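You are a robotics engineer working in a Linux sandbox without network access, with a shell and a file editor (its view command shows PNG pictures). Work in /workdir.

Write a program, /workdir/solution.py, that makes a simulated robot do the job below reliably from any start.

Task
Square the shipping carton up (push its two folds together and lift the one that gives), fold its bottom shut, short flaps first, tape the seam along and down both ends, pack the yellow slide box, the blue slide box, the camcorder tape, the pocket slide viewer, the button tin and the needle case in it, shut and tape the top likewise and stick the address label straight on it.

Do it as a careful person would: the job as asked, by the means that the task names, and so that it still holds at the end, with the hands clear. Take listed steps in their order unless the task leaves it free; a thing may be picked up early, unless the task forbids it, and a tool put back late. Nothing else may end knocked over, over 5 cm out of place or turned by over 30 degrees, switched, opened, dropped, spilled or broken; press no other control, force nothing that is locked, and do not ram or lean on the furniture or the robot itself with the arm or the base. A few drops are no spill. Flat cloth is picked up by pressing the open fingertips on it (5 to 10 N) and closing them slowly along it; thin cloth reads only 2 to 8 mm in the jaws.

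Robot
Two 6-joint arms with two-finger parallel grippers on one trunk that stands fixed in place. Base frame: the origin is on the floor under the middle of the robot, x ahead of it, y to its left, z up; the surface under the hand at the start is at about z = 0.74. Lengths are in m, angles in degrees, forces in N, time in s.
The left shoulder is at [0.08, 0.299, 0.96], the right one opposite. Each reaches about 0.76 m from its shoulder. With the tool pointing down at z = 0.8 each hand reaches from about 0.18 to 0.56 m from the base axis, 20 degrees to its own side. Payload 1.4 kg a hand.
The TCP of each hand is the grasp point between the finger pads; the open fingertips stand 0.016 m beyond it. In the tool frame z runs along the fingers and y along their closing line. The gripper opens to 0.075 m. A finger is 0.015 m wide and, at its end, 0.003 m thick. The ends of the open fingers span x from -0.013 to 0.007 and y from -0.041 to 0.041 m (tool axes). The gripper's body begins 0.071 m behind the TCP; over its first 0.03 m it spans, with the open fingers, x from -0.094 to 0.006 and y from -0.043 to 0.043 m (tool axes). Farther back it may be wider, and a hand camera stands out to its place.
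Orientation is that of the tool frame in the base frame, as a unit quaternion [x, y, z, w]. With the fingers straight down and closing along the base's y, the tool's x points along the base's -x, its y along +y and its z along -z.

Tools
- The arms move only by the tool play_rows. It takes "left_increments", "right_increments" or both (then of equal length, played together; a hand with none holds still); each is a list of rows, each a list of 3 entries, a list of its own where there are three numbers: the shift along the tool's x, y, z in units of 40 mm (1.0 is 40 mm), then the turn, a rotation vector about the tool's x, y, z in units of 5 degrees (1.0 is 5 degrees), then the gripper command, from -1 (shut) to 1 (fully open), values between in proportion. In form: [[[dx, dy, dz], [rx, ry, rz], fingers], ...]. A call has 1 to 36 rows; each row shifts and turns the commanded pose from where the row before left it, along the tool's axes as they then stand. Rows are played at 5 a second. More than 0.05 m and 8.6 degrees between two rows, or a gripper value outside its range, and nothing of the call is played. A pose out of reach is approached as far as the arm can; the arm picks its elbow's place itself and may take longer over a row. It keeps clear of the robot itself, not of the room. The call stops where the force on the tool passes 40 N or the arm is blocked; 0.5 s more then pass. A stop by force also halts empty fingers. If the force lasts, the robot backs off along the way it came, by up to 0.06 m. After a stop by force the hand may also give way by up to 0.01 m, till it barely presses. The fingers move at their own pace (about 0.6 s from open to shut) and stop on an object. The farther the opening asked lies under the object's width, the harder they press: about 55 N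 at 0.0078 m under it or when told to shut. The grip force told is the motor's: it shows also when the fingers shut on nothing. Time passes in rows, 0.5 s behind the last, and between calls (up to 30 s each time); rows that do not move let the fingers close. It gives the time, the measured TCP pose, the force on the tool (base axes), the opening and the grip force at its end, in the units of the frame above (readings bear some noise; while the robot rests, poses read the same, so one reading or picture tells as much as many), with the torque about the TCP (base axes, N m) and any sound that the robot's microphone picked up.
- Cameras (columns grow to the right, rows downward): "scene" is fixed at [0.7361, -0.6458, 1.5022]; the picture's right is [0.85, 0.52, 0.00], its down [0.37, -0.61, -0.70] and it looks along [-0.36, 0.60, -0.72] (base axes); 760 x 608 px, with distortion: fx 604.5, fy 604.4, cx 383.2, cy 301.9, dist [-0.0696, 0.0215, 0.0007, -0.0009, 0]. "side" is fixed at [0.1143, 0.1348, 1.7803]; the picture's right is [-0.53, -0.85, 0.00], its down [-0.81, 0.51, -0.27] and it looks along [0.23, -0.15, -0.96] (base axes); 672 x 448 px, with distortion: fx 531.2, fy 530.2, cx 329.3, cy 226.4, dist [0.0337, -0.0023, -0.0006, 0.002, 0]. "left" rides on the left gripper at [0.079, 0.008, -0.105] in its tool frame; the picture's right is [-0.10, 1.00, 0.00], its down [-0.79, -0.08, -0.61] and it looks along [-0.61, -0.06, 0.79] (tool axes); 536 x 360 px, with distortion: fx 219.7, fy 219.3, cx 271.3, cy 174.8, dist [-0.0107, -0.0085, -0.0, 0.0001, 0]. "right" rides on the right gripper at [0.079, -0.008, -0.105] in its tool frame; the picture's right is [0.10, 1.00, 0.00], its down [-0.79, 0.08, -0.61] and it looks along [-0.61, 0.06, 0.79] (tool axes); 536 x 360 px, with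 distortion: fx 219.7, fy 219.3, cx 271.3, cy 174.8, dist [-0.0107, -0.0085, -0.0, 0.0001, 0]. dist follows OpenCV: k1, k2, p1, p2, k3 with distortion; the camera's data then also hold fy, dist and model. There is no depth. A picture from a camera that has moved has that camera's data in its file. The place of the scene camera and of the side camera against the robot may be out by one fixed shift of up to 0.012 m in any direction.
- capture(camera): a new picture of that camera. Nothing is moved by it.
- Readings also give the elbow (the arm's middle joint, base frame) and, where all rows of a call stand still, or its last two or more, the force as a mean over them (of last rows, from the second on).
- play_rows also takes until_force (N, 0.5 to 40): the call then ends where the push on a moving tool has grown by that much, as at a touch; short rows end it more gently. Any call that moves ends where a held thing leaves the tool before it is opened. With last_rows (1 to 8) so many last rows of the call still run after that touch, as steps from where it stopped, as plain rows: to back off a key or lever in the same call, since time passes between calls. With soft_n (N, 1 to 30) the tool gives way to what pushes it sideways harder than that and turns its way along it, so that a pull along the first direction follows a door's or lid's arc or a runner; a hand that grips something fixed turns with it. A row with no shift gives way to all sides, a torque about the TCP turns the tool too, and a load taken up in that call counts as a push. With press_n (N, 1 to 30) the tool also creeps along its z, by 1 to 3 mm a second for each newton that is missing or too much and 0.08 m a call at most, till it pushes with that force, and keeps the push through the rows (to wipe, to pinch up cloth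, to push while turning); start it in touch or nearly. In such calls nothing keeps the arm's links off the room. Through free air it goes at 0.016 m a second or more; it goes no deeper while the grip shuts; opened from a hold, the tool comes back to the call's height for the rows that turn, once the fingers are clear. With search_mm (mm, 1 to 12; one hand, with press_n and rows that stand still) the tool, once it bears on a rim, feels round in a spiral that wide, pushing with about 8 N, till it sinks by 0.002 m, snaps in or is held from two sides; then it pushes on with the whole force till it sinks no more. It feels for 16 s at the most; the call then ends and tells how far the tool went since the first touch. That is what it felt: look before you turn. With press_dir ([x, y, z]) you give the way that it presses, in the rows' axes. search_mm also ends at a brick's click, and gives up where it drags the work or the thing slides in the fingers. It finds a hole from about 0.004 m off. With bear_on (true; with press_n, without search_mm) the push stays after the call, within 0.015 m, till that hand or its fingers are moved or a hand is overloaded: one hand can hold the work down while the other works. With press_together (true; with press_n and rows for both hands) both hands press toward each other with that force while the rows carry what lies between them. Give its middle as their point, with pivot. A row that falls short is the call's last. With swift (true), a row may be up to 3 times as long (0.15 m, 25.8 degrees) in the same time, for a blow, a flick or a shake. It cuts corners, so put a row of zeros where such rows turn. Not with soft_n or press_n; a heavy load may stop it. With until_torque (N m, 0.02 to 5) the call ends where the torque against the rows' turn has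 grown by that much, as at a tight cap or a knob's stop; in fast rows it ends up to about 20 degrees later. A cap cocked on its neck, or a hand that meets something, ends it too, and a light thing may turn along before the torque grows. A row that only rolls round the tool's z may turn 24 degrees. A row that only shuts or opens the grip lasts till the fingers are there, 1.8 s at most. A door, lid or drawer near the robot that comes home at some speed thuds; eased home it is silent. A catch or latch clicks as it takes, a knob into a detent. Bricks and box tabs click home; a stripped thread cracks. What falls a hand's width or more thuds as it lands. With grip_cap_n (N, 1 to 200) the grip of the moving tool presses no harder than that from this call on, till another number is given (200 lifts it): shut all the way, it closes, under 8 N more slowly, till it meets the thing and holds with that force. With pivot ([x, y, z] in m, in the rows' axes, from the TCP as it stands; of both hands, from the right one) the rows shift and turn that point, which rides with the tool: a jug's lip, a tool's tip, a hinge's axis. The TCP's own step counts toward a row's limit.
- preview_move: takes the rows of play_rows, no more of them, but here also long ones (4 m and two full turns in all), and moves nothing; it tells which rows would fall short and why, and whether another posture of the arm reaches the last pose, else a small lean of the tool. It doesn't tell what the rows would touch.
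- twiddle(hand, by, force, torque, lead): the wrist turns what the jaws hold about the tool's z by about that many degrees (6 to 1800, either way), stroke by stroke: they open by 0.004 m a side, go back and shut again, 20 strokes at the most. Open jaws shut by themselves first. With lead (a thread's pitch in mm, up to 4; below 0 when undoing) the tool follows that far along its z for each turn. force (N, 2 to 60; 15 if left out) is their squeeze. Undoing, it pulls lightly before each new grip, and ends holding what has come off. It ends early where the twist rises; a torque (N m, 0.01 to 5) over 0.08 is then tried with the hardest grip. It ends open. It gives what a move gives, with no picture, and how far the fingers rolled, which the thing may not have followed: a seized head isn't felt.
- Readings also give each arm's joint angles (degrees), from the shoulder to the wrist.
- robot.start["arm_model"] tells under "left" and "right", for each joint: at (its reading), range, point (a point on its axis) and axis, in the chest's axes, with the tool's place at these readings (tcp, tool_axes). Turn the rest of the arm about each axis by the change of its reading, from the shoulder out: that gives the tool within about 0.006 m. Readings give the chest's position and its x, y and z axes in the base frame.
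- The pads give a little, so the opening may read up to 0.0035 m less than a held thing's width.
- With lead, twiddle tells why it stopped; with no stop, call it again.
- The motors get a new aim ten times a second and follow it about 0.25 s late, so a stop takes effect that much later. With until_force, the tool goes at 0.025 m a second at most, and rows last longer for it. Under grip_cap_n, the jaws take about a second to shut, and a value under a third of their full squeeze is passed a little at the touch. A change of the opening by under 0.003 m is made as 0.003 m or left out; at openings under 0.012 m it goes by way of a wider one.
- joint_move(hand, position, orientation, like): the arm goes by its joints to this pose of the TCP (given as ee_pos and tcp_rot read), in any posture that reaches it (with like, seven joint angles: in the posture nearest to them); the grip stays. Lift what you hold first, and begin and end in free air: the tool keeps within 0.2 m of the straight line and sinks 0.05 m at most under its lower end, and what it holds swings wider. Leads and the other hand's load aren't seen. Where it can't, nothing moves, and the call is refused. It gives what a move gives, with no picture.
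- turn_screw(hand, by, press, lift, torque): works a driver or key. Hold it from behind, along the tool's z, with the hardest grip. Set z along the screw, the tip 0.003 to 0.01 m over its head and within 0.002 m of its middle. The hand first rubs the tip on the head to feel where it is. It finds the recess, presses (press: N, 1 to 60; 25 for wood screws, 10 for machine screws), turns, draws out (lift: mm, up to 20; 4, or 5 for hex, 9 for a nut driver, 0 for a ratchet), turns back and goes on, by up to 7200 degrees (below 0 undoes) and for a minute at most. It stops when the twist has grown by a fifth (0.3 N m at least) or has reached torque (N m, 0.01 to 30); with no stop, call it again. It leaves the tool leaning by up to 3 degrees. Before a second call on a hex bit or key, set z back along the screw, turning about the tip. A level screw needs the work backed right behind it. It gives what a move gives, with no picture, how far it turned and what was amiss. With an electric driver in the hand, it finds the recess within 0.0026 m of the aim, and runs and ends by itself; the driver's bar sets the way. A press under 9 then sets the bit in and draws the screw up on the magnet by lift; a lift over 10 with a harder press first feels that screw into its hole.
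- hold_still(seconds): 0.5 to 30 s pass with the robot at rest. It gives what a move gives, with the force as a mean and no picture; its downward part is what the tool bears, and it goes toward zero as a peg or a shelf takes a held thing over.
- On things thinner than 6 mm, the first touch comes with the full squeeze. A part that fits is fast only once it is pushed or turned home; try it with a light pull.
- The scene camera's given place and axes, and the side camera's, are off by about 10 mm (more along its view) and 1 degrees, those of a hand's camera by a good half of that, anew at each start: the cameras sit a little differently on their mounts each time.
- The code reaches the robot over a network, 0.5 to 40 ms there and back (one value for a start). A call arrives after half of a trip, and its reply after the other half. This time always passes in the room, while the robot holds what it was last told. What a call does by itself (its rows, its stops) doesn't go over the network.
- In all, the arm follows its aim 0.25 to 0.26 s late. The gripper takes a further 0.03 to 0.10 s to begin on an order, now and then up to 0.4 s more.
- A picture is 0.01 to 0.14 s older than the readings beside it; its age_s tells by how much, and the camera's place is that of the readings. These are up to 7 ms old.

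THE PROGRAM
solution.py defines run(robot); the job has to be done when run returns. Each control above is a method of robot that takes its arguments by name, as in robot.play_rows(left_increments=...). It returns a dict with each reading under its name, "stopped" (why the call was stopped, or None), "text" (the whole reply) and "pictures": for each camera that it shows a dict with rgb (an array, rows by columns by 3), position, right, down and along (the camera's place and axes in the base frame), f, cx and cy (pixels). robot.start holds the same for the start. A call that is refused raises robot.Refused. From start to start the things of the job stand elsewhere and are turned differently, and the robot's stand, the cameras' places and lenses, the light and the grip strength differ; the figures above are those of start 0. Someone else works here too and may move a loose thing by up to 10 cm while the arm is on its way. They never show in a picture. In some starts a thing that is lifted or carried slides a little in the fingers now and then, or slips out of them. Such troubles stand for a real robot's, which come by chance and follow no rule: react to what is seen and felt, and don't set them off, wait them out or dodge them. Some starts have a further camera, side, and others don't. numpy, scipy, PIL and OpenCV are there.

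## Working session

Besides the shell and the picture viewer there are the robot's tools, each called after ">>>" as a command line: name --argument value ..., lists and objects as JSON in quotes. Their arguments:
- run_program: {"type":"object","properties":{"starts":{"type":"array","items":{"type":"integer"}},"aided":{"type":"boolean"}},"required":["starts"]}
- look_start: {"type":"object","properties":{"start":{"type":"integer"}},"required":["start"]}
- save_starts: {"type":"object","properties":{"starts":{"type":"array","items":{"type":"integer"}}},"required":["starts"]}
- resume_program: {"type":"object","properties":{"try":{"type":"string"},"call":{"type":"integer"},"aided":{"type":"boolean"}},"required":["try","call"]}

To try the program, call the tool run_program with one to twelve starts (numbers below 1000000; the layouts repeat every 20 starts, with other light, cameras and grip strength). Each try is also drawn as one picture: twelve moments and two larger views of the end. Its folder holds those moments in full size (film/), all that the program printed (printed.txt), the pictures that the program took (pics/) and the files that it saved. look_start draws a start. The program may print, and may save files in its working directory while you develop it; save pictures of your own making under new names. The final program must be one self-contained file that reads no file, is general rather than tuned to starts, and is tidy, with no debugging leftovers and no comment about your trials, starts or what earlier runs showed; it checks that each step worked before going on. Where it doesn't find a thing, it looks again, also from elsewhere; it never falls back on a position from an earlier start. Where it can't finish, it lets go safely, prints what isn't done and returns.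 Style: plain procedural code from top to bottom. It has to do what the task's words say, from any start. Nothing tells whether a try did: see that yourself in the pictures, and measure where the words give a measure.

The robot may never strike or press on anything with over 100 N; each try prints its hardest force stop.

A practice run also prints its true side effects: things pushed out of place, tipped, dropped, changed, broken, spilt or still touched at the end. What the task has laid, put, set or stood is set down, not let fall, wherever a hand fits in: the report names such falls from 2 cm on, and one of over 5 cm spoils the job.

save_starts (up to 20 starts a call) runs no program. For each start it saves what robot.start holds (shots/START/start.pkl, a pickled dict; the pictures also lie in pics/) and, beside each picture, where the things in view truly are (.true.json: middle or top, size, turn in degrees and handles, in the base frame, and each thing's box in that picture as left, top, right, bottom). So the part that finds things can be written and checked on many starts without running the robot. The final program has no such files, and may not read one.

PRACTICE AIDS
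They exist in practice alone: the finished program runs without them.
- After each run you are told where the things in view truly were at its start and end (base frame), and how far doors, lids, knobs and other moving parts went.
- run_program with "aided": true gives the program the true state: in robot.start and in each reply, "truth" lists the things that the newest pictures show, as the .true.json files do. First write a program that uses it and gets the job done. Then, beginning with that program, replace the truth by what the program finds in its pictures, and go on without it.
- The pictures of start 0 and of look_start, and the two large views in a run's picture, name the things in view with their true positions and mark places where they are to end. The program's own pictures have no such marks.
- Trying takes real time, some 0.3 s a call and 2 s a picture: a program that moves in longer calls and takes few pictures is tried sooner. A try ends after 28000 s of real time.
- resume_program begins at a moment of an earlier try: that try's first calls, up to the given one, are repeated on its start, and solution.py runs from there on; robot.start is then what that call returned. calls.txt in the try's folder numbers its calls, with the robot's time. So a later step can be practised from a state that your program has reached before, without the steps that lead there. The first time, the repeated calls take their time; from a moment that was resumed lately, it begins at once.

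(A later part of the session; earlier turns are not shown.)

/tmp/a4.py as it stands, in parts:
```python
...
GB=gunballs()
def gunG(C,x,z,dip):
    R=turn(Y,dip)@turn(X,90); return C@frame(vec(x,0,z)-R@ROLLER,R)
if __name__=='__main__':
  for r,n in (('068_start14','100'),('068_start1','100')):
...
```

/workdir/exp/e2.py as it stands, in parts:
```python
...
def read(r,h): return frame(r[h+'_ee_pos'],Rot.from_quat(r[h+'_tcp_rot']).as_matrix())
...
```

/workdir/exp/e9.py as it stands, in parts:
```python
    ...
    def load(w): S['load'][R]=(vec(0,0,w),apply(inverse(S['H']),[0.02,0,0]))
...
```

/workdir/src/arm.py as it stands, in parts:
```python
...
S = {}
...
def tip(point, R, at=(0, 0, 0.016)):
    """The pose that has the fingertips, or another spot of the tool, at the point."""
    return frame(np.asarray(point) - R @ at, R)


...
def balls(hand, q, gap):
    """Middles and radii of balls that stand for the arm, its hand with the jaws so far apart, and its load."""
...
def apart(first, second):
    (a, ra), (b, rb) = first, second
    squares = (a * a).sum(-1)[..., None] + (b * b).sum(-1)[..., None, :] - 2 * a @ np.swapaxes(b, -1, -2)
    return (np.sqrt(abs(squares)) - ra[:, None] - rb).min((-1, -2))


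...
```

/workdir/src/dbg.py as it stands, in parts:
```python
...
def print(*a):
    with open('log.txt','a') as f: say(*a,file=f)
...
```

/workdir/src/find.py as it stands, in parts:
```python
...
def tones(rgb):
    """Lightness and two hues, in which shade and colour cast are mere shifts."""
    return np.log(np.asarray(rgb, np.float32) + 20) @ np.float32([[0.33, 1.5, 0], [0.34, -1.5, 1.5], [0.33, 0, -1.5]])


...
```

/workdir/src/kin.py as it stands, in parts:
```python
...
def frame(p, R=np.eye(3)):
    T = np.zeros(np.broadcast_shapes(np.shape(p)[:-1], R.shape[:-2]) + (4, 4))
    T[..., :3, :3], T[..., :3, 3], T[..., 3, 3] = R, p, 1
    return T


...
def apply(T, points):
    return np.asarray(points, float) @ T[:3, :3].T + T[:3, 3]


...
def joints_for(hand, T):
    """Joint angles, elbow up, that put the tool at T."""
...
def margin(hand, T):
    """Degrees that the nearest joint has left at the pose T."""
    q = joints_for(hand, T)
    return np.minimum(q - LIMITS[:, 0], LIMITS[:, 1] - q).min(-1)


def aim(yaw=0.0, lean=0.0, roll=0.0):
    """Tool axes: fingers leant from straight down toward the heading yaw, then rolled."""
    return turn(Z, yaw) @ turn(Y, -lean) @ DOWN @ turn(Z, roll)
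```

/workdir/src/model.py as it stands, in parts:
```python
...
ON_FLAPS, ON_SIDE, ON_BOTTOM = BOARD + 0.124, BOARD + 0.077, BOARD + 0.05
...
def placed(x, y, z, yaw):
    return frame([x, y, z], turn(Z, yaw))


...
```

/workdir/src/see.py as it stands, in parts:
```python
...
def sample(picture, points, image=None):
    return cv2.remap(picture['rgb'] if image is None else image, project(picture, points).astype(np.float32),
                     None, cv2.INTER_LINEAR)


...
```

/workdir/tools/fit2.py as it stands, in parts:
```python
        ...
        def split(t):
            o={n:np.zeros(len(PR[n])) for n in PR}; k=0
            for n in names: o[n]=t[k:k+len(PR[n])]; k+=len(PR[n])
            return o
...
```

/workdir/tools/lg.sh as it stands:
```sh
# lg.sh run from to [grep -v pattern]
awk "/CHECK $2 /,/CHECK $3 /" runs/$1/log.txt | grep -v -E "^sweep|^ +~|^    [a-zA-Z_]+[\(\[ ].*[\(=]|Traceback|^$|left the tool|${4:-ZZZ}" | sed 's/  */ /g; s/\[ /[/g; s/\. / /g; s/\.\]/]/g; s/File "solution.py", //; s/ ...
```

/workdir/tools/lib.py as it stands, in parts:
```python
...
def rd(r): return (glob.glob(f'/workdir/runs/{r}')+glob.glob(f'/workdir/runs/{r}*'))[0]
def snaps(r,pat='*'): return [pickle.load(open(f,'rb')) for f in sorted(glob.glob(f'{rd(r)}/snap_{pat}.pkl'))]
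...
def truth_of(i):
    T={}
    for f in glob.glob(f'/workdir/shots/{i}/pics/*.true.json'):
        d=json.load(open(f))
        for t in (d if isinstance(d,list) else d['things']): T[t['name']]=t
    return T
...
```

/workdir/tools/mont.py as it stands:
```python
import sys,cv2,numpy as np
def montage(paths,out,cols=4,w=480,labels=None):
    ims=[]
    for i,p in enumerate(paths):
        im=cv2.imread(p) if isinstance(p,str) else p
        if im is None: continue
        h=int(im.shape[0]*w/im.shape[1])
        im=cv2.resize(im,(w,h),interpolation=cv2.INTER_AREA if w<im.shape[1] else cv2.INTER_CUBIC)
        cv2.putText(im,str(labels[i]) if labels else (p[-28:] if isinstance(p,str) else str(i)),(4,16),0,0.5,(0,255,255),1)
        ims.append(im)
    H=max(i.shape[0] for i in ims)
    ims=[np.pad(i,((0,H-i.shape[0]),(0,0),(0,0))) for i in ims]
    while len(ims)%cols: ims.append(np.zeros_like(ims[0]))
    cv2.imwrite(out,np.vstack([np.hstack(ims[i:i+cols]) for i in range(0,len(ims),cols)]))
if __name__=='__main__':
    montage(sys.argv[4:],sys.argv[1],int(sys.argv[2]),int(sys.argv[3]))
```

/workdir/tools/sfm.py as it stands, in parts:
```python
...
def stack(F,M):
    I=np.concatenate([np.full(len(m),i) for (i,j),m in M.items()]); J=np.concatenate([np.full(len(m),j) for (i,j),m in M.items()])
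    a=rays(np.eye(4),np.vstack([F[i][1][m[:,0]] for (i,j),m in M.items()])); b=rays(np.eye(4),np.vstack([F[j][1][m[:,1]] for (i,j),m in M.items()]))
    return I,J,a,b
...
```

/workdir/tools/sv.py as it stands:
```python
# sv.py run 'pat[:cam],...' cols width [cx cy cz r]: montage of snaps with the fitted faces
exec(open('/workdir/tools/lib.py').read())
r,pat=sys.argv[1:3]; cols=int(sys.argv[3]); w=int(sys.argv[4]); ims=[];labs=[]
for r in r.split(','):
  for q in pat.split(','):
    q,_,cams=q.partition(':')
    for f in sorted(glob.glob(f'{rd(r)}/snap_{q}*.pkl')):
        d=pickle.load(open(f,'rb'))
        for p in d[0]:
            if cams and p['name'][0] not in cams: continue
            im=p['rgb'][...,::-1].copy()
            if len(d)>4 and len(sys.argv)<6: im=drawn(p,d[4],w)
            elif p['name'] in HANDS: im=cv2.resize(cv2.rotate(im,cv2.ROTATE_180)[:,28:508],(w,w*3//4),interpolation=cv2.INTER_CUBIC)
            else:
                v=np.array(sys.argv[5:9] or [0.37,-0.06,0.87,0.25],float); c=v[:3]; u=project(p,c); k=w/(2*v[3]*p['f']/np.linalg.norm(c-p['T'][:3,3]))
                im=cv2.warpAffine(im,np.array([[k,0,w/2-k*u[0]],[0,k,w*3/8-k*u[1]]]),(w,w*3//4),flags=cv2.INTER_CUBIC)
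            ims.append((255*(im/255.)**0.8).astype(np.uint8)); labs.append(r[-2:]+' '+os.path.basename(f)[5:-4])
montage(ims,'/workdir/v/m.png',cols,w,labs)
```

```bash
cd /workdir && for s in 1 8 14; do sh tools/lg.sh 068_start$s clear shorts | cut -c1-330 | grep -v -E "^(left|right) a"; done
```

```text
CHECK clear 51 t 68.3
1 flat by [0 -0 -2] [-.2 .3] s.45 [.305, .116, .751] lw=2
rise .0027 [.116 -.01 .749] {'left': np.float64(.7461727240678312), 'right': np.float64(.7467524888444594)}
2 pin None None None lw=2 | l [.415 .117 .749] e[2 2 1] f[0 -1 -17] w.0 r [.421 -.127 .752] e[4 -13 4] f[-1 6 -7] w75.0
3 lifted [.3, .114, .751] -88.0 0 rtf=7 | l [.415 .116 .749] e[2 1 1] f[-1 -6 -16] w.0 r [.416 -.046 .865] e[1 12 -3] f[-1 4 1] w75.0
4 flat by [-6 -2 0] [2.1 17.6] s.40 [.3, .114, .751] lw=19
CHECK open0 104 t 147.5
5 beside [.3, .114, .751] -88.0 0 lw=19 | l [.286 .246 .75 ] e[1 1 -2] f[0 0 -3] w.0 r [.309 -.15 .773] e[-1 -1 0] f[0 0 -4] w.0
 STOP 113 stopped in row 4 (left hand): the force on the tool passed its limit at 40 N (the readings are from after the stop); the commanded pose is now the measured one
6 over [.369, -.007, .759] -87.0 4 ltf=3 lw=135 | l [.357 .125 .751] e[-6 4 -3] f[1 -5 0] w.3 r [.377 -.029 .849] e[3 0 3] f[1 4 -4] w.0
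7 carton [.36 .01 .826] -84.6 by [-11 5 2] 1.6 th 88 [-2 1 0 -2] s.55 vs truth [-4 8 -2] 2.1 tilt 1 lw=88
8 carton [.361 .009 .826] -84.9 by [1 -1 1] -.2 th 88 [-0 0 1 -3] s.48 vs truth [-2 6 -2] 1.8 tilt 0 lw=88
CHECK tube 124 t 174.8
9 tipped [.375, .006, .799] -87.0 24 lw=86 | l [.346 -.009 .983] e[-1 0 -4] f[1 0 0] w2.7 r [.277 -.301 1.052] e[0 -1 -4] f[-2 -1 6] w.0
CHECK stood 137 t 196.2
10 tape gun [.348 -.234 .781] 6 [.81 .78] vs truth [4 8 3] 1 tilt 0
11 carton [.344 .017 .873] -62.2 by [-4 5 2] -.2 th 85 [1 -1 -0 -2] s.61 vs truth [-4 7 -0] 1.5 tilt 0 lw=84
CHECK aside 157 t 215.9
take | l [.254 .027 .975] e[0 0 -3] f[0 -1 -1] w2.7 r [.354 -.264 .848] e[-4 8 -10] f[-5 -6 9] w49.8
12 carton [.34 -.063 .873] -62.2 by [-0 2 0] -.2 th 85 [2 -1 -1 1] s.59 vs truth [1 6 -1] 1.4 tilt 0 lw=84
13 right a27 r56 F5.5 [.273, -.106, .873] -63.0 90 lw=88 rbf=27 | l [.252 -.056 .975] e[2 1 -3] f[2 -5 -2] w2.4 r [.335 -.167 .969] e[1 1 -1] f[-2 2 2] w.0
14 right a104 r56 F5.5 [.277, -.104, .873] -62.0 90 lw=87 rbf=100 | l [.253 -.055 .975] e[3 1 -3] f[-1 0 -2] w2.4 r [.326 -.135 .908] e[-17 -9 -4] f[2 -1 -4] w.0
15 carton [.344 -.064 .873] -61.0 by [4 -0 1] 1.3 th 87 [-0 59 1 -1] s.58 vs truth [1 5 -0] 1.6 tilt 0 lw=87 rbf=57
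take | l [.25 -.057 .976] e[-1 -1 -2] f[-1 -1 0] w2.7 r [.312 -.177 .972] e[-3 -1 3] f[0 -2 5] w2.7
16 left a22 r58 F5.5 [.274, -.104, .873] -63.0 88 bbf=-3 fbf=-3 lbf=26 lw=85 rbf=57 | l [.275 .001 .973] e[2 2 2] f[2 -5 -2] w.0 r [.312 -.176 .972] e[-4 0 4] f[-2 3 3] w2.4
17 left a67 r54 F5.5 [.275, -.106, .873] -64.0 90 bbf=-2 fbf=-5 lbf=70 lw=85 rbf=56 | l [.29 -.025 .941] e[-7 5 10] f[3 -5 -11] w.0 r [.313 -.177 .972] e[-3 -1 3] f[-1 0 3] w2.4
18 left a101 r48 F7.5 [.275, -.106, .873] -64.0 90 fbf=-5 lbf=107 lw=87 rbf=56 | l [.291 -.024 .911] e[-8 7 -11] f[0 0 -5] w.0 r [.313 -.178 .972] e[-3 -2 3] f[-1 -1 3] w2.4
19 carton [.343 -.065 .873] -62.1 by [-0 -1 2] -1.1 th 89 [62 60 -5 -4] s.62 vs truth [-1 8 -1] 1.1 tilt 1 fbf=-4 lbf=62 lw=88 rbf=56
take | l [.235 -.02 .974] e[1 -2 1] f[0 -1 -1] w2.7 r [.313 -.178 .972] e[-3 -2 3] f[0 -2 5] w2.7
CHECK shorts 212 t 275.5

CHECK clear 102 t 143.1
7 flat by [-0 -0 -2] [-.2 .6] s.43 [.314, -.102, .751]
rise .0033 [.115 -.013 .749] {'left': np.float64(.745832677797653), 'right': np.float64(.7468176204366892)}
8 pin [.311, -.103, .751] -9.0 0 lw=2 | l [.422 -.114 .749] e[2 -1 1] f[0 -1 -17] w.0 r [.417 -.353 .747] e[-1 -11 -2] f[1 5 2] w75.0
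9 lifted [.31, -.1, .751] -9.0 0 rtf=7 | l [.418 -.128 .75 ] e[-3 -15 2] f[-1 -1 -14] w.0 r [.415 -.264 .87 ] e[-3 23 1] f[0 2 3] w75.0
10 flat by [-5 2 -1] [2 18.9] s.37 [.309, -.1, .751] lw=19
CHECK open0 151 t 188.8
11 beside [.309, -.1, .751] -9.0 0 lw=19 | l [.298 .021 .75 ] e[0 -3 -2] f[0 -1 -4] w.0 r [.309 -.37 .773] e[-2 0 0] f[0 0 -3] w.0
12 over [.376, -.187, .758] -9.0 4 ltf=2 lw=135 | l [.374 -.061 .751] e[3 0 -3] f[0 -4 -1] w.0 r [.373 -.217 .845] e[-3 -6 0] f[1 4 -6] w.0
13 carton [.367 -.176 .826] -87.7 by [-8 1 2] .4 th 89 [2 2 1 -3] s.53 vs truth [-7 2 -1] 2.0 tilt 0 lw=89
14 carton [.368 -.175 .826] -87.9 by [1 1 2] -.3 th 89 [0 0 -1 -1] s.44 vs truth [-7 2 -2] 1.4 tilt 0 lw=88
CHECK tube 175 t 218.2
15 tipped [.389, -.173, .796] -9.0 22 bbf=-2 lw=87 | l [.349 -.189 .98 ] e[-3 -2 -6] f[0 0 0] w2.8 r [.275 -.299 1.056] e[-2 1 0] f[0 0 0] w.0
CHECK stood 188 t 239.5
16 tape gun [.344 -.457 .78 ] 5 [.74 .8 ] vs truth [-2 4 2] 1 tilt 0
17 carton [.349 -.063 .873] -63.2 by [-0 0 3] -1.2 th 90 [-0 2 -1 1] s.64 vs truth [-8 -0 -0] .1 tilt 0 lw=88
CHECK aside 204 t 255.9
take | l [.258 -.052 .977] e[-1 1 -1] f[-1 2 2] w2.6 r [.361 -.271 .859] e[3 1 1] f[-2 -2 3] w49.8
18 carton [.339 -.063 .873] -62.0 by [-1 2 1] -.0 th 87 [-1 0 1 -1] s.60 vs truth [-8 1 -1] 1.1 tilt 0 lw=87
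19 right a29 r59 F5.5 [.279, -.099, .873] -63.0 90 lw=87 rbf=28 | l [.251 -.055 .977] e[0 1 -1] f[1 -3 1] w2.5 r [.331 -.165 .97 ] e[-2 2 1] f[-2 4 -2] w.0
20 right a100 r58 F5.5 [.282, -.097, .873] -62.0 90 lw=87 rbf=97 | l [.252 -.054 .977] e[2 2 -1] f[-2 2 1] w2.5 r [.319 -.133 .91 ] e[-19 -8 -2] f[2 0 -8] w.0
21 carton [.342 -.06 .873] -61.2 by [2 2 2] .8 th 87 [1 55 0 -0] s.51 vs truth [-8 1 -0] 1.0 tilt 0 lw=87 rbf=54
take | l [.252 -.054 .977] e[1 2 -1] f[-2 2 3] w2.8 r [.311 -.172 .968] e[-2 0 0] f[0 0 0] w3.0
22 left a29 r60 F5.5 [.281, -.097, .873] -63.0 88 bbf=-3 fbf=-4 lbf=31 lw=84 rbf=54 | l [.276 -.002 .971] e[2 -1 2] f[2 -6 -3] w.0 r [.31 -.172 .968] e[-3 1 0] f[-2 4 -2] w2.6
23 left a95 r53 F5.5 [.282, -.097, .873] -64.0 90 fbf=-6 lbf=100 lw=87 rbf=54 | l [.29 -.026 .916] e[-8 0 -6] f[0 0 -4] w.0 r [.311 -.172 .968] e[-2 0 0] f[0 1 -2] w2.6
24 carton [.344 -.059 .873] -62.2 by [3 1 1] -.9 th 89 [54 57 -6 -2] s.63 vs truth [-6 4 -1] .9 tilt 1 fbf=-5 lbf=56 lw=88 rbf=54
 STOP 251 stopped in row 5 (left hand): the arm was blocked (forearm on something outside); the commanded pose is now the measured one
take | l [.234 -.013 .972] e[-1 -1 -1] f[4 -7 -4] w2.8 r [.31 -.173 .968] e[-3 0 -1] f[1 0 0] w2.9
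CHECK shorts 258 t 312.6

CHECK clear 51 t 66.8
1 flat by [0 0 -1] [-.3 .4] s.46 [.313, .042, .751] lw=2
rise .0016 [.116 -.009 .751] {'left': np.float64(.7496994174589664), 'right': np.float64(.7490670972336411)}
2 pin [.309, .041, .751] -88.0 0 lw=2 | l [.428 .042 .751] e[3 3 0] f[0 -1 -16] w.0 r [.427 -.204 .751] e[-2 -14 0] f[1 6 -1] w75.2
3 lifted None None None lw=60 rtf=8 | l [.428 .041 .752] e[3 2 0] f[-1 -6 -16] w.0 r [.423 -.117 .865] e[-4 17 -6] f[0 2 3] w75.2
4 flat by [-4 0 2] [1.6 16.6] s.37 [.309, .041, .751] lw=19
CHECK open0 97 t 14.1
5 beside [.309, .041, .751] -88.0 0 lw=19 | l [.299 .173 .753] e[-2 1 1] f[0 0 -1] w.0 r [.321 -.224 .774] e[0 -1 1] f[0 0 -2] w.0
6 over [.378, -.043, .759] -88.0 4 lw=135 | l [.37 .091 .751] e[-5 3 -3] f[0 -3 1] w.0 r [.386 -.069 .849] e[3 -7 3] f[0 4 -4] w.0
7 carton [.377 -.024 .826] -86.5 by [-4 5 1] .5 th 87 [-1 1 1 -4] s.46 vs truth [1 7 -3] 1.0 tilt 1 lw=88
8 carton [.377 -.024 .826] -86.4 by [0 0 0] .1 th 87 [-0 -1 1 -5] s.43 vs truth [2 6 -2] 1.0 tilt 0 lw=88
CHECK tube 117 t 166.5
9 tipped [.384, -.027, .799] -89.0 24 lw=85 | l [.36 -.043 .98 ] e[-3 -1 -6] f[0 0 0] w2.8 r [.277 -.301 1.055] e[1 -1 0] f[-1 0 3] w.0
CHECK stood 131 t 188.3
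10 tape gun [.359 -.311 .779] 7 [.81 .78] vs truth [5 4 1] 2 tilt 0
11 carton [.349 -.052 .873] -62.6 by [2 6 2] -.6 th 86 [1 -3 -0 -0] s.56 vs truth [1 9 -0] .8 tilt 0 lw=85
CHECK aside 148 t 204.8
take | l [.26 -.043 .979] e[0 -1 1] f[0 0 -1] w2.4 r [.355 -.272 .851] e[-3 0 -7] f[-2 -2 3] w49.6
12 carton [.34 -.07 .873] -61.6 by [-0 -5 -1] .4 th 85 [2 1 -5 -2] s.54 vs truth [1 2 -2] 1.3 tilt 1 lw=85
13 right a29 r58 F5.5 [.272, -.109, .875] -62.0 90 lw=88 rbf=28 | l [.251 -.059 .981] e[1 -3 3] f[2 -4 -1] w2.4 r [.334 -.173 .97 ] e[-1 2 0] f[-1 3 2] w.0
14 right a99 r56 F5.5 [.275, -.107, .874] -62.0 90 lw=87 rbf=96 | l [.253 -.058 .98 ] e[2 -2 2] f[0 0 -1] w2.4 r [.324 -.143 .912] e[-18 -9 -1] f[2 0 -5] w.0
15 carton [.344 -.069 .873] -6.4 by [4 2 1] 1.2 th 87 [-0 57 -0 -1] s.50 vs truth [1 2 -1] 1.6 tilt 0 lw=87 rbf=54
take | l [.253 -.058 .98 ] e[2 -2 2] f[0 0 1] w2.8 r [.316 -.182 .97 ] e[-1 0 1] f[0 -1 3] w2.8
16 left a30 r58 F5.5 [.278, -.107, .873] -63.0 89 bbf=-3 fbf=-3 lbf=34 lw=84 rbf=53 | l [.278 -.011 .969] e[4 -2 -1] f[2 -5 -2] w.0 r [.315 -.182 .97 ] e[-2 -1 1] f[-2 4 1] w2.4
17 left a101 r54 F5.5 [.279, -.108, .873] -63.0 90 fbf=-4 lbf=104 lw=87 rbf=53 | l [.296 -.034 .911] e[-4 2 -8] f[0 0 -5] w.0 r [.317 -.183 .97 ] e[0 -2 1] f[0 0 1] w2.4
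18 carton [.348 -.065 .873] -62.1 by [4 4 2] -1.8 th 89 [59 54 -6 -1] s.58 vs truth [-0 10 -1] .9 tilt 0 fbf=-4 lbf=60 lw=87 rbf=53
take | l [.237 -.021 .974] e[-1 -3 1] f[1 -2 -1] w2.8 r [.317 -.184 .97 ] e[0 -2 1] f[0 0 3] w2.8
CHECK shorts 204 t 263.2
```

```bash
cd /workdir && cat > /tmp/a6.py <<'E'
exec(open('/workdir/tools/lib.py').read())
ims=[];labs=[]
for r,n in (('068_start14','041'),('068_start14','103'),('068_start1','042'),('068_start1','103'),('068_start8','049')):
    L=snaps(r,n+'*')
    if not L: print('none',r,n); continue
    d=L[0]; C=d[5]['carton']
    for p in d[0]:
        s,y=np.meshgrid(np.arange(-0.2,0.2,0.001),np.arange(-0.075,0.075,0.001))
        P=np.stack([np.clip(s,-0.112,0.112),y,0.05-np.maximum(abs(s)-0.112,0)],-1)
        im=sample(p,apply(C,P)); ims.append(im[...,::-1].copy()); labs.append(r[-2:]+' '+n+p['name'])
        t=tones(im); print(labs[-1],(t[60:90,240:300].mean((0,1))-t[np.r_[15:40,110:135],240:300].mean((0,1))).round(2),(t[60:90,320:345].mean((0,1))-t[np.r_[15:40,110:135],320:345].mean((0,1))).round(2),(t[60:90,55:80].mean((0,1))-t[np.r_[15:40,110:135],55:80].mean((0,1))).round(2))
montage(ims,'v/m.png',2,600,labs)
E
python3 /tmp/a6.py
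```

```text
14 041scene [-0.16  0.26  0.41] [0.03 0.14 0.22] [0.11 0.08 0.08]
14 041right [0. 0. 0.] [-0.  0.  0.] [-0.  0.  0.]
14 103scene [-0.15  0.26  0.39] [0.04 0.18 0.27] [-0.  0.  0.]
14 103right [0. 0. 0.] [-0.  0.  0.] [-0.  0.  0.]
t1 042scene [-0.17  0.25  0.46] [-0.16  0.27  0.59] [-0.18  0.27  0.54]
t1 042right [0. 0. 0.] [-0.  0.  0.] [-0.  0.  0.]
t1 103scene [-0.04  0.04  0.07] [-0.11  0.23  0.49] [-0.2   0.27  0.56]
t1 103right [0. 0. 0.] [-0.  0.  0.] [-0.  0.  0.]
t8 049scene [-0.17  0.26  0.45] [0.04 0.13 0.08] [-0.19  0.1   0.12]
t8 049right [0. 0. 0.] [-0.  0.  0.] [-0.  0.  0.]
```

View /workdir/v/m.png

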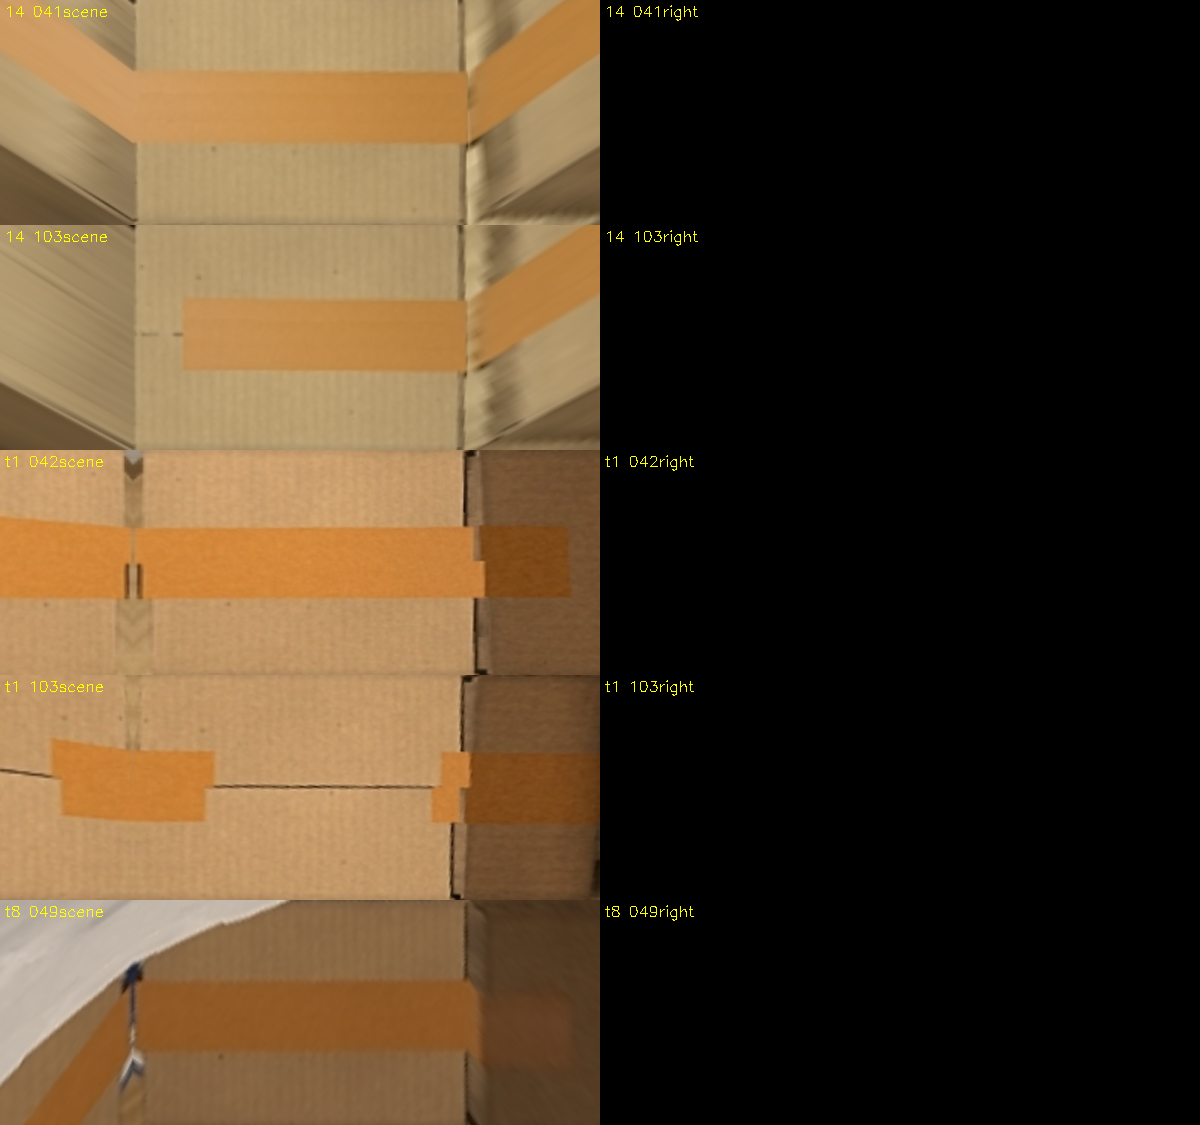

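```bash
cd /workdir && cat > /tmp/a7.py <<'E'
exec(open('/workdir/tools/lib.py').read())
for r in ('068_start14','068_start1'):
  for f in sorted(glob.glob(rd(r)+'/snap_1*.pkl')):
    d=pickle.load(open(f,'rb')); print(os.path.basename(f)[5:-4],[(n[:8],t['centre'],t['yaw'],t['tilt']) for n,t in d[1].items() if 'label' in n or 'gun' in n][:3]) if int(os.path.basename(f)[5:8]) in (104,105,106,107,110,113,114,115) else 0
print(truth_of(14)['red tape gun'])
E
python3 /tmp/a7.py; python3 tools/sv.py 068_start14 '105,106' 2 600 0.43 -0.44 0.85 0.14; tail -8 runs/068_start14/log.txt | cut -c1-200
```

```text
104_label [('address ', [0.421, -0.457, 0.824], -90.0, 0), ('label fe', [0.447, -0.457, 0.786], -90.0, 0), ('red tape', [0.247, -0.37, 0.778], 65.0, 0)]
105_label [('address ', [0.442, -0.461, 0.824], -88.0, 0), ('label fe', [0.468, -0.46, 0.786], -88.0, 0), ('red tape', [0.265, -0.378, 0.778], 66.0, 0)]
106_pinched [('address ', [0.446, -0.461, 0.837], -88.0, 0), ('label fe', [0.468, -0.46, 0.786], -88.0, 0), ('red tape', [0.265, -0.378, 0.778], 66.0, 0)]
107_peeled [('address ', [0.455, -0.461, 0.912], -89.0, 57), ('label fe', [0.468, -0.46, 0.786], -88.0, 0), ('red tape', [0.265, -0.378, 0.778], 66.0, 0)]
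110_laid [('address ', [0.442, -0.053, 0.864], 36.0, 7)]
113_stuck [('address ', [0.444, -0.058, 0.849], 36.0, 0)]
114_gun [('address ', [0.444, -0.058, 0.849], 36.0, 0), ('red tape', [0.265, -0.378, 0.778], 66.0, 0), ('label fe', [0.468, -0.46, 0.786], -88.0, 0)]
104_label [('address ', [0.411, -0.384, 0.824], -90.0, 0), ('red tape', [0.275, -0.351, 0.778], 66.0, 0), ('label fe', [0.437, -0.384, 0.786], -90.0, 0)]
105_label [('address ', [0.411, -0.384, 0.824], -90.0, 0), ('label fe', [0.437, -0.384, 0.786], -90.0, 0), ('red tape', [0.275, -0.351, 0.778], 66.0, 0)]
106_pinched [('address ', [0.416, -0.384, 0.838], -90.0, 2), ('label fe', [0.437, -0.384, 0.786], -90.0, 0), ('red tape', [0.275, -0.351, 0.778], 66.0, 0)]
107_peeled [('address ', [0.435, -0.384, 0.92], -90.0, 56), ('label fe', [0.437, -0.384, 0.786], -90.0, 0), ('red tape', [0.275, -0.351, 0.778], 66.0, 0)]
110_laid [('address ', [0.427, -0.059, 0.865], 29.0, 14)]
113_stuck [('address ', [0.429, -0.063, 0.849], 29.0, 0)]
114_gun [('address ', [0.429, -0.063, 0.849], 29.0, 0), ('red tape', [0.275, -0.351, 0.778], 66.0, 0), ('label fe', [0.437, -0.384, 0.786], -90.0, 0)]
115_gun [('address ', [0.429, -0.063, 0.849], 29.0, 0), ('red tape', [0.275, -0.351, 0.778], 66.0, 0), ('label fe', [0.437, -0.384, 0.786], -90.0, 0)]
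      l [ 0.43  -0.055  0.854] e[ 0 -3  5] f[  1  -2 -16] w0.0 r [ 0.493 -0.134  0.914] e[-9  1  4] f[-2 -2 -1] w12.0
112 pressed [0.496, -0.023, 0.799] -53.0 90 btf=90 bw=90 fbf=90 ftf=89 ltf=89 lw=89 rbf=89 rtf=89 rw=89
      l [ 0.43  -0.055  0.853] e[ 0 -3  4] f[  1  -2 -16] w0.0 r [ 0.463 -0.095  0.851] e[-8  0  1] f[-1 -2 -8] w0.0
113 stuck [0.497, -0.023, 0.799] -53.0 90 btf=90 bw=90 fbf=90 ftf=89 ltf=89 lw=89 rbf=89 rtf=89 rw=89
      l [ 0.43  -0.053  0.907] e[ 1 -1 -2] f[-1  1  2] w0.0 r [ 0.463 -0.094  0.914] e[-8  1  4] f[-2 -3  1] w0.0
CHECK label 786 t 903.5
114 tape gun [ 0.273 -0.377  0.777] 67 [0.82 0.8 ] vs truth [ 8.  1. -1.] 1 tilt 0
CHECK home 805 t 928.5Traceback (most recent call last):
  File "/tmp/a7.py", line 5, in <module>
    print(truth_of(14)['red tape gun'])
          ~~~~~~~~~~~~^^^^^^^^^^^^^^^^
KeyError: 'red tape gun'
```

View /workdir/v/m.png

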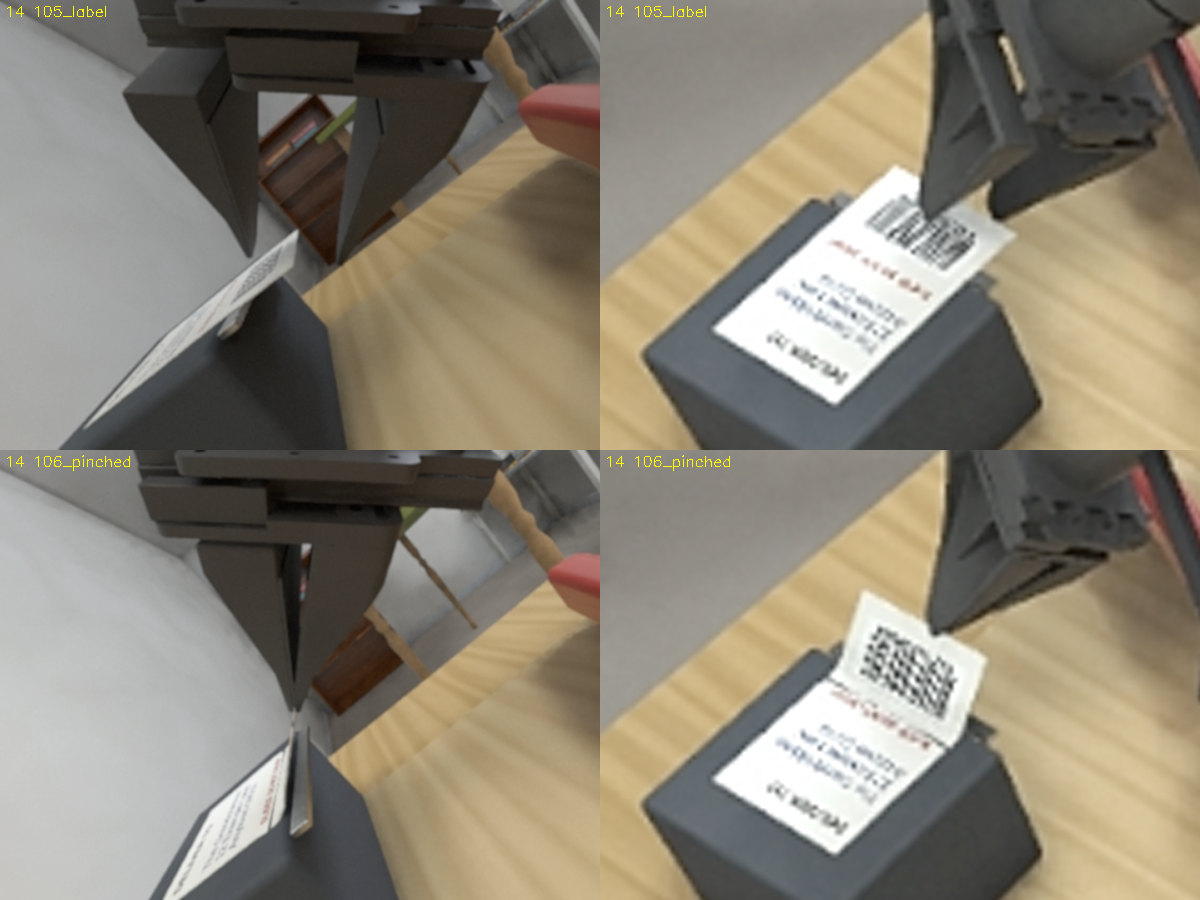

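```bash
cd /workdir && cat > /tmp/a8.py <<'E'
exec(open('/workdir/tools/lib.py').read())
a=[p for p in snaps('068_start14','104*')[0][0] if p['name']=='scene'][0]['rgb']; b=[p for p in snaps('068_start14','105*')[0][0] if p['name']=='scene'][0]['rgb']
d=np.clip(128+3*(b.astype(int)-a),0,255).astype(np.uint8)
cv2.imwrite('v/m.png',np.hstack([a,d])[...,::-1])
E
python3 /tmp/a8.py; sed -n 740,756p runs/068_start14/calls.txt | tr '\n' ';'
```

```text
740 860.9 s capture;741 861.0 s capture;742 863.7 s play_rows;743 863.7 s capture;744 863.8 s capture;745 866.0 s play_rows;746 866.7 s play_rows;747 867.5 s play_rows;748 868.2 s play_rows;749 868.9 s play_rows;750 869.6 s play_rows;751 869.6 s capture;752 869.6 s capture;753 870.6 s play_rows;754 871.5 s play_rows;755 871.5 s capture;756 871.5 s capture;
```

View /workdir/v/m.png

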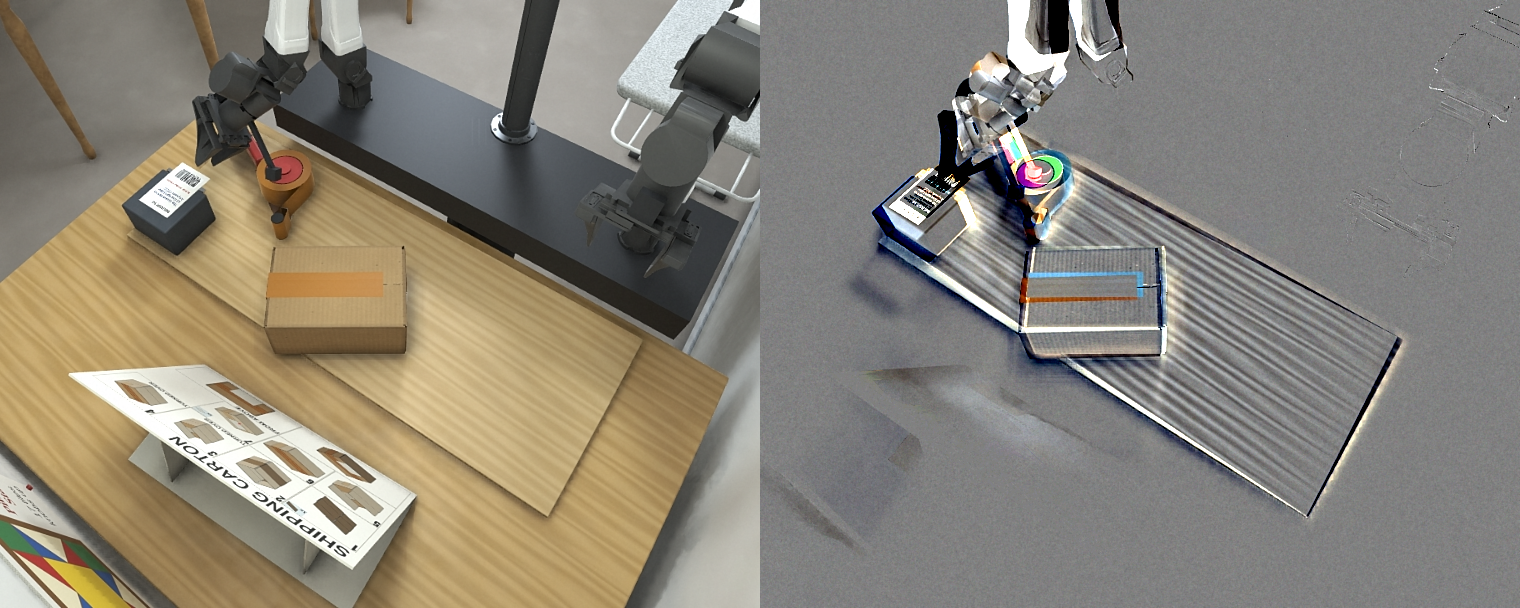

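```bash
cd /workdir
cat > /tmp/a9.py <<'E'
exec(open('/tmp/a4.py').read().split("if __name__")[0])
import itertools
S['skew']=0
path=[(x,0.062,np.interp(x,[-0.06,0.035],[35,100])) for x in np.linspace(0.035,-0.104,7)]+[(-0.132,0.054,35),(-0.124,0.02,33),(-0.124,0,33),(-0.124,0,58),(-0.15,0.004,40)]
cand=[(x,y,yaw,lean,roll) for x in (-0.08,-0.06,-0.04) for y in (0.055,) for yaw in (-70,-60,-50,-40) for lean in (42,48,54) for roll in (-80,-60,-40,-20)]
E=np.array([tip([x,y,0.05],aim(yaw,lean,roll)) for x,y,yaw,lean,roll in cand]); hold=frame([-0.041,-0.0176,0],aim(0,8,180))
for z,h0 in ((ON_BOTTOM,-52),(ON_FLAPS,-46)):
  res=[]
  for x,y,h in [(0.44,-0.10,h0),(0.44,-0.082,h0),(0.43,-0.09,h0-3),(0.45,-0.11,h0+3)]:
    C=placed(x,y,z,h); Gs=np.array([gunG(C,*p) for p in path]); R=balls('right',joints_for('right',Gs@hold),0.022); L=balls('left',joints_for('left',C@E),0)
    ca=np.min([apart(L,(r,R[1])) for r in R[0]],0); cg=np.min([apart(L,(apply(G,GB[:,:3]),GB[:,3])) for G in Gs],0)
    res.append(np.c_[ca*1000,cg*1000,margin('left',C@E)]); print(x,y,h,'gun margin %.0f'%margin('right',Gs@hold).min())
  res=np.min(res,0); sc=np.minimum(np.minimum(res[:,0]-35,res[:,1]),res[:,2]*2)
  for k in np.argsort(-sc)[:7]: print(z,cand[k],res[k].round())
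  k=cand.index((-0.06,0.055,-50,48,-40)); print('now',res[k].round())
E
python3 /tmp/a9.py
```

```text
0.44 -0.1 -52 gun margin 21
0.44 -0.082 -52 gun margin 24
0.43 -0.09 -55 gun margin 26
0.45 -0.11 -49 gun margin 17
0.799 (-0.08, 0.055, -40, 54, -60) [59. 24. 37.]
0.799 (-0.08, 0.055, -40, 54, -40) [61. 24. 37.]
0.799 (-0.08, 0.055, -40, 48, -40) [58. 23. 43.]
0.799 (-0.06, 0.055, -40, 54, -20) [58. 24. 38.]
0.799 (-0.08, 0.055, -40, 48, -60) [57. 23. 43.]
0.799 (-0.06, 0.055, -40, 54, -40) [56. 24. 38.]
0.799 (-0.08, 0.055, -50, 54, -20) [55. 24. 35.]
now [42.  7. 37.]
0.44 -0.1 -46 gun margin 36
0.44 -0.082 -46 gun margin 37
0.43 -0.09 -49 gun margin 38
0.45 -0.11 -43 gun margin 31
0.873 (-0.04, 0.055, -40, 54, -20) [64. 25. 42.]
0.873 (-0.06, 0.055, -40, 54, -40) [74. 24. 41.]
0.873 (-0.06, 0.055, -40, 54, -60) [75. 24. 40.]
0.873 (-0.06, 0.055, -40, 54, -20) [62. 24. 42.]
0.873 (-0.08, 0.055, -50, 54, -20) [60. 24. 37.]
0.873 (-0.08, 0.055, -50, 54, -40) [74. 24. 36.]
0.873 (-0.06, 0.055, -40, 48, -40) [70. 24. 47.]
now [66.  9. 34.]
```

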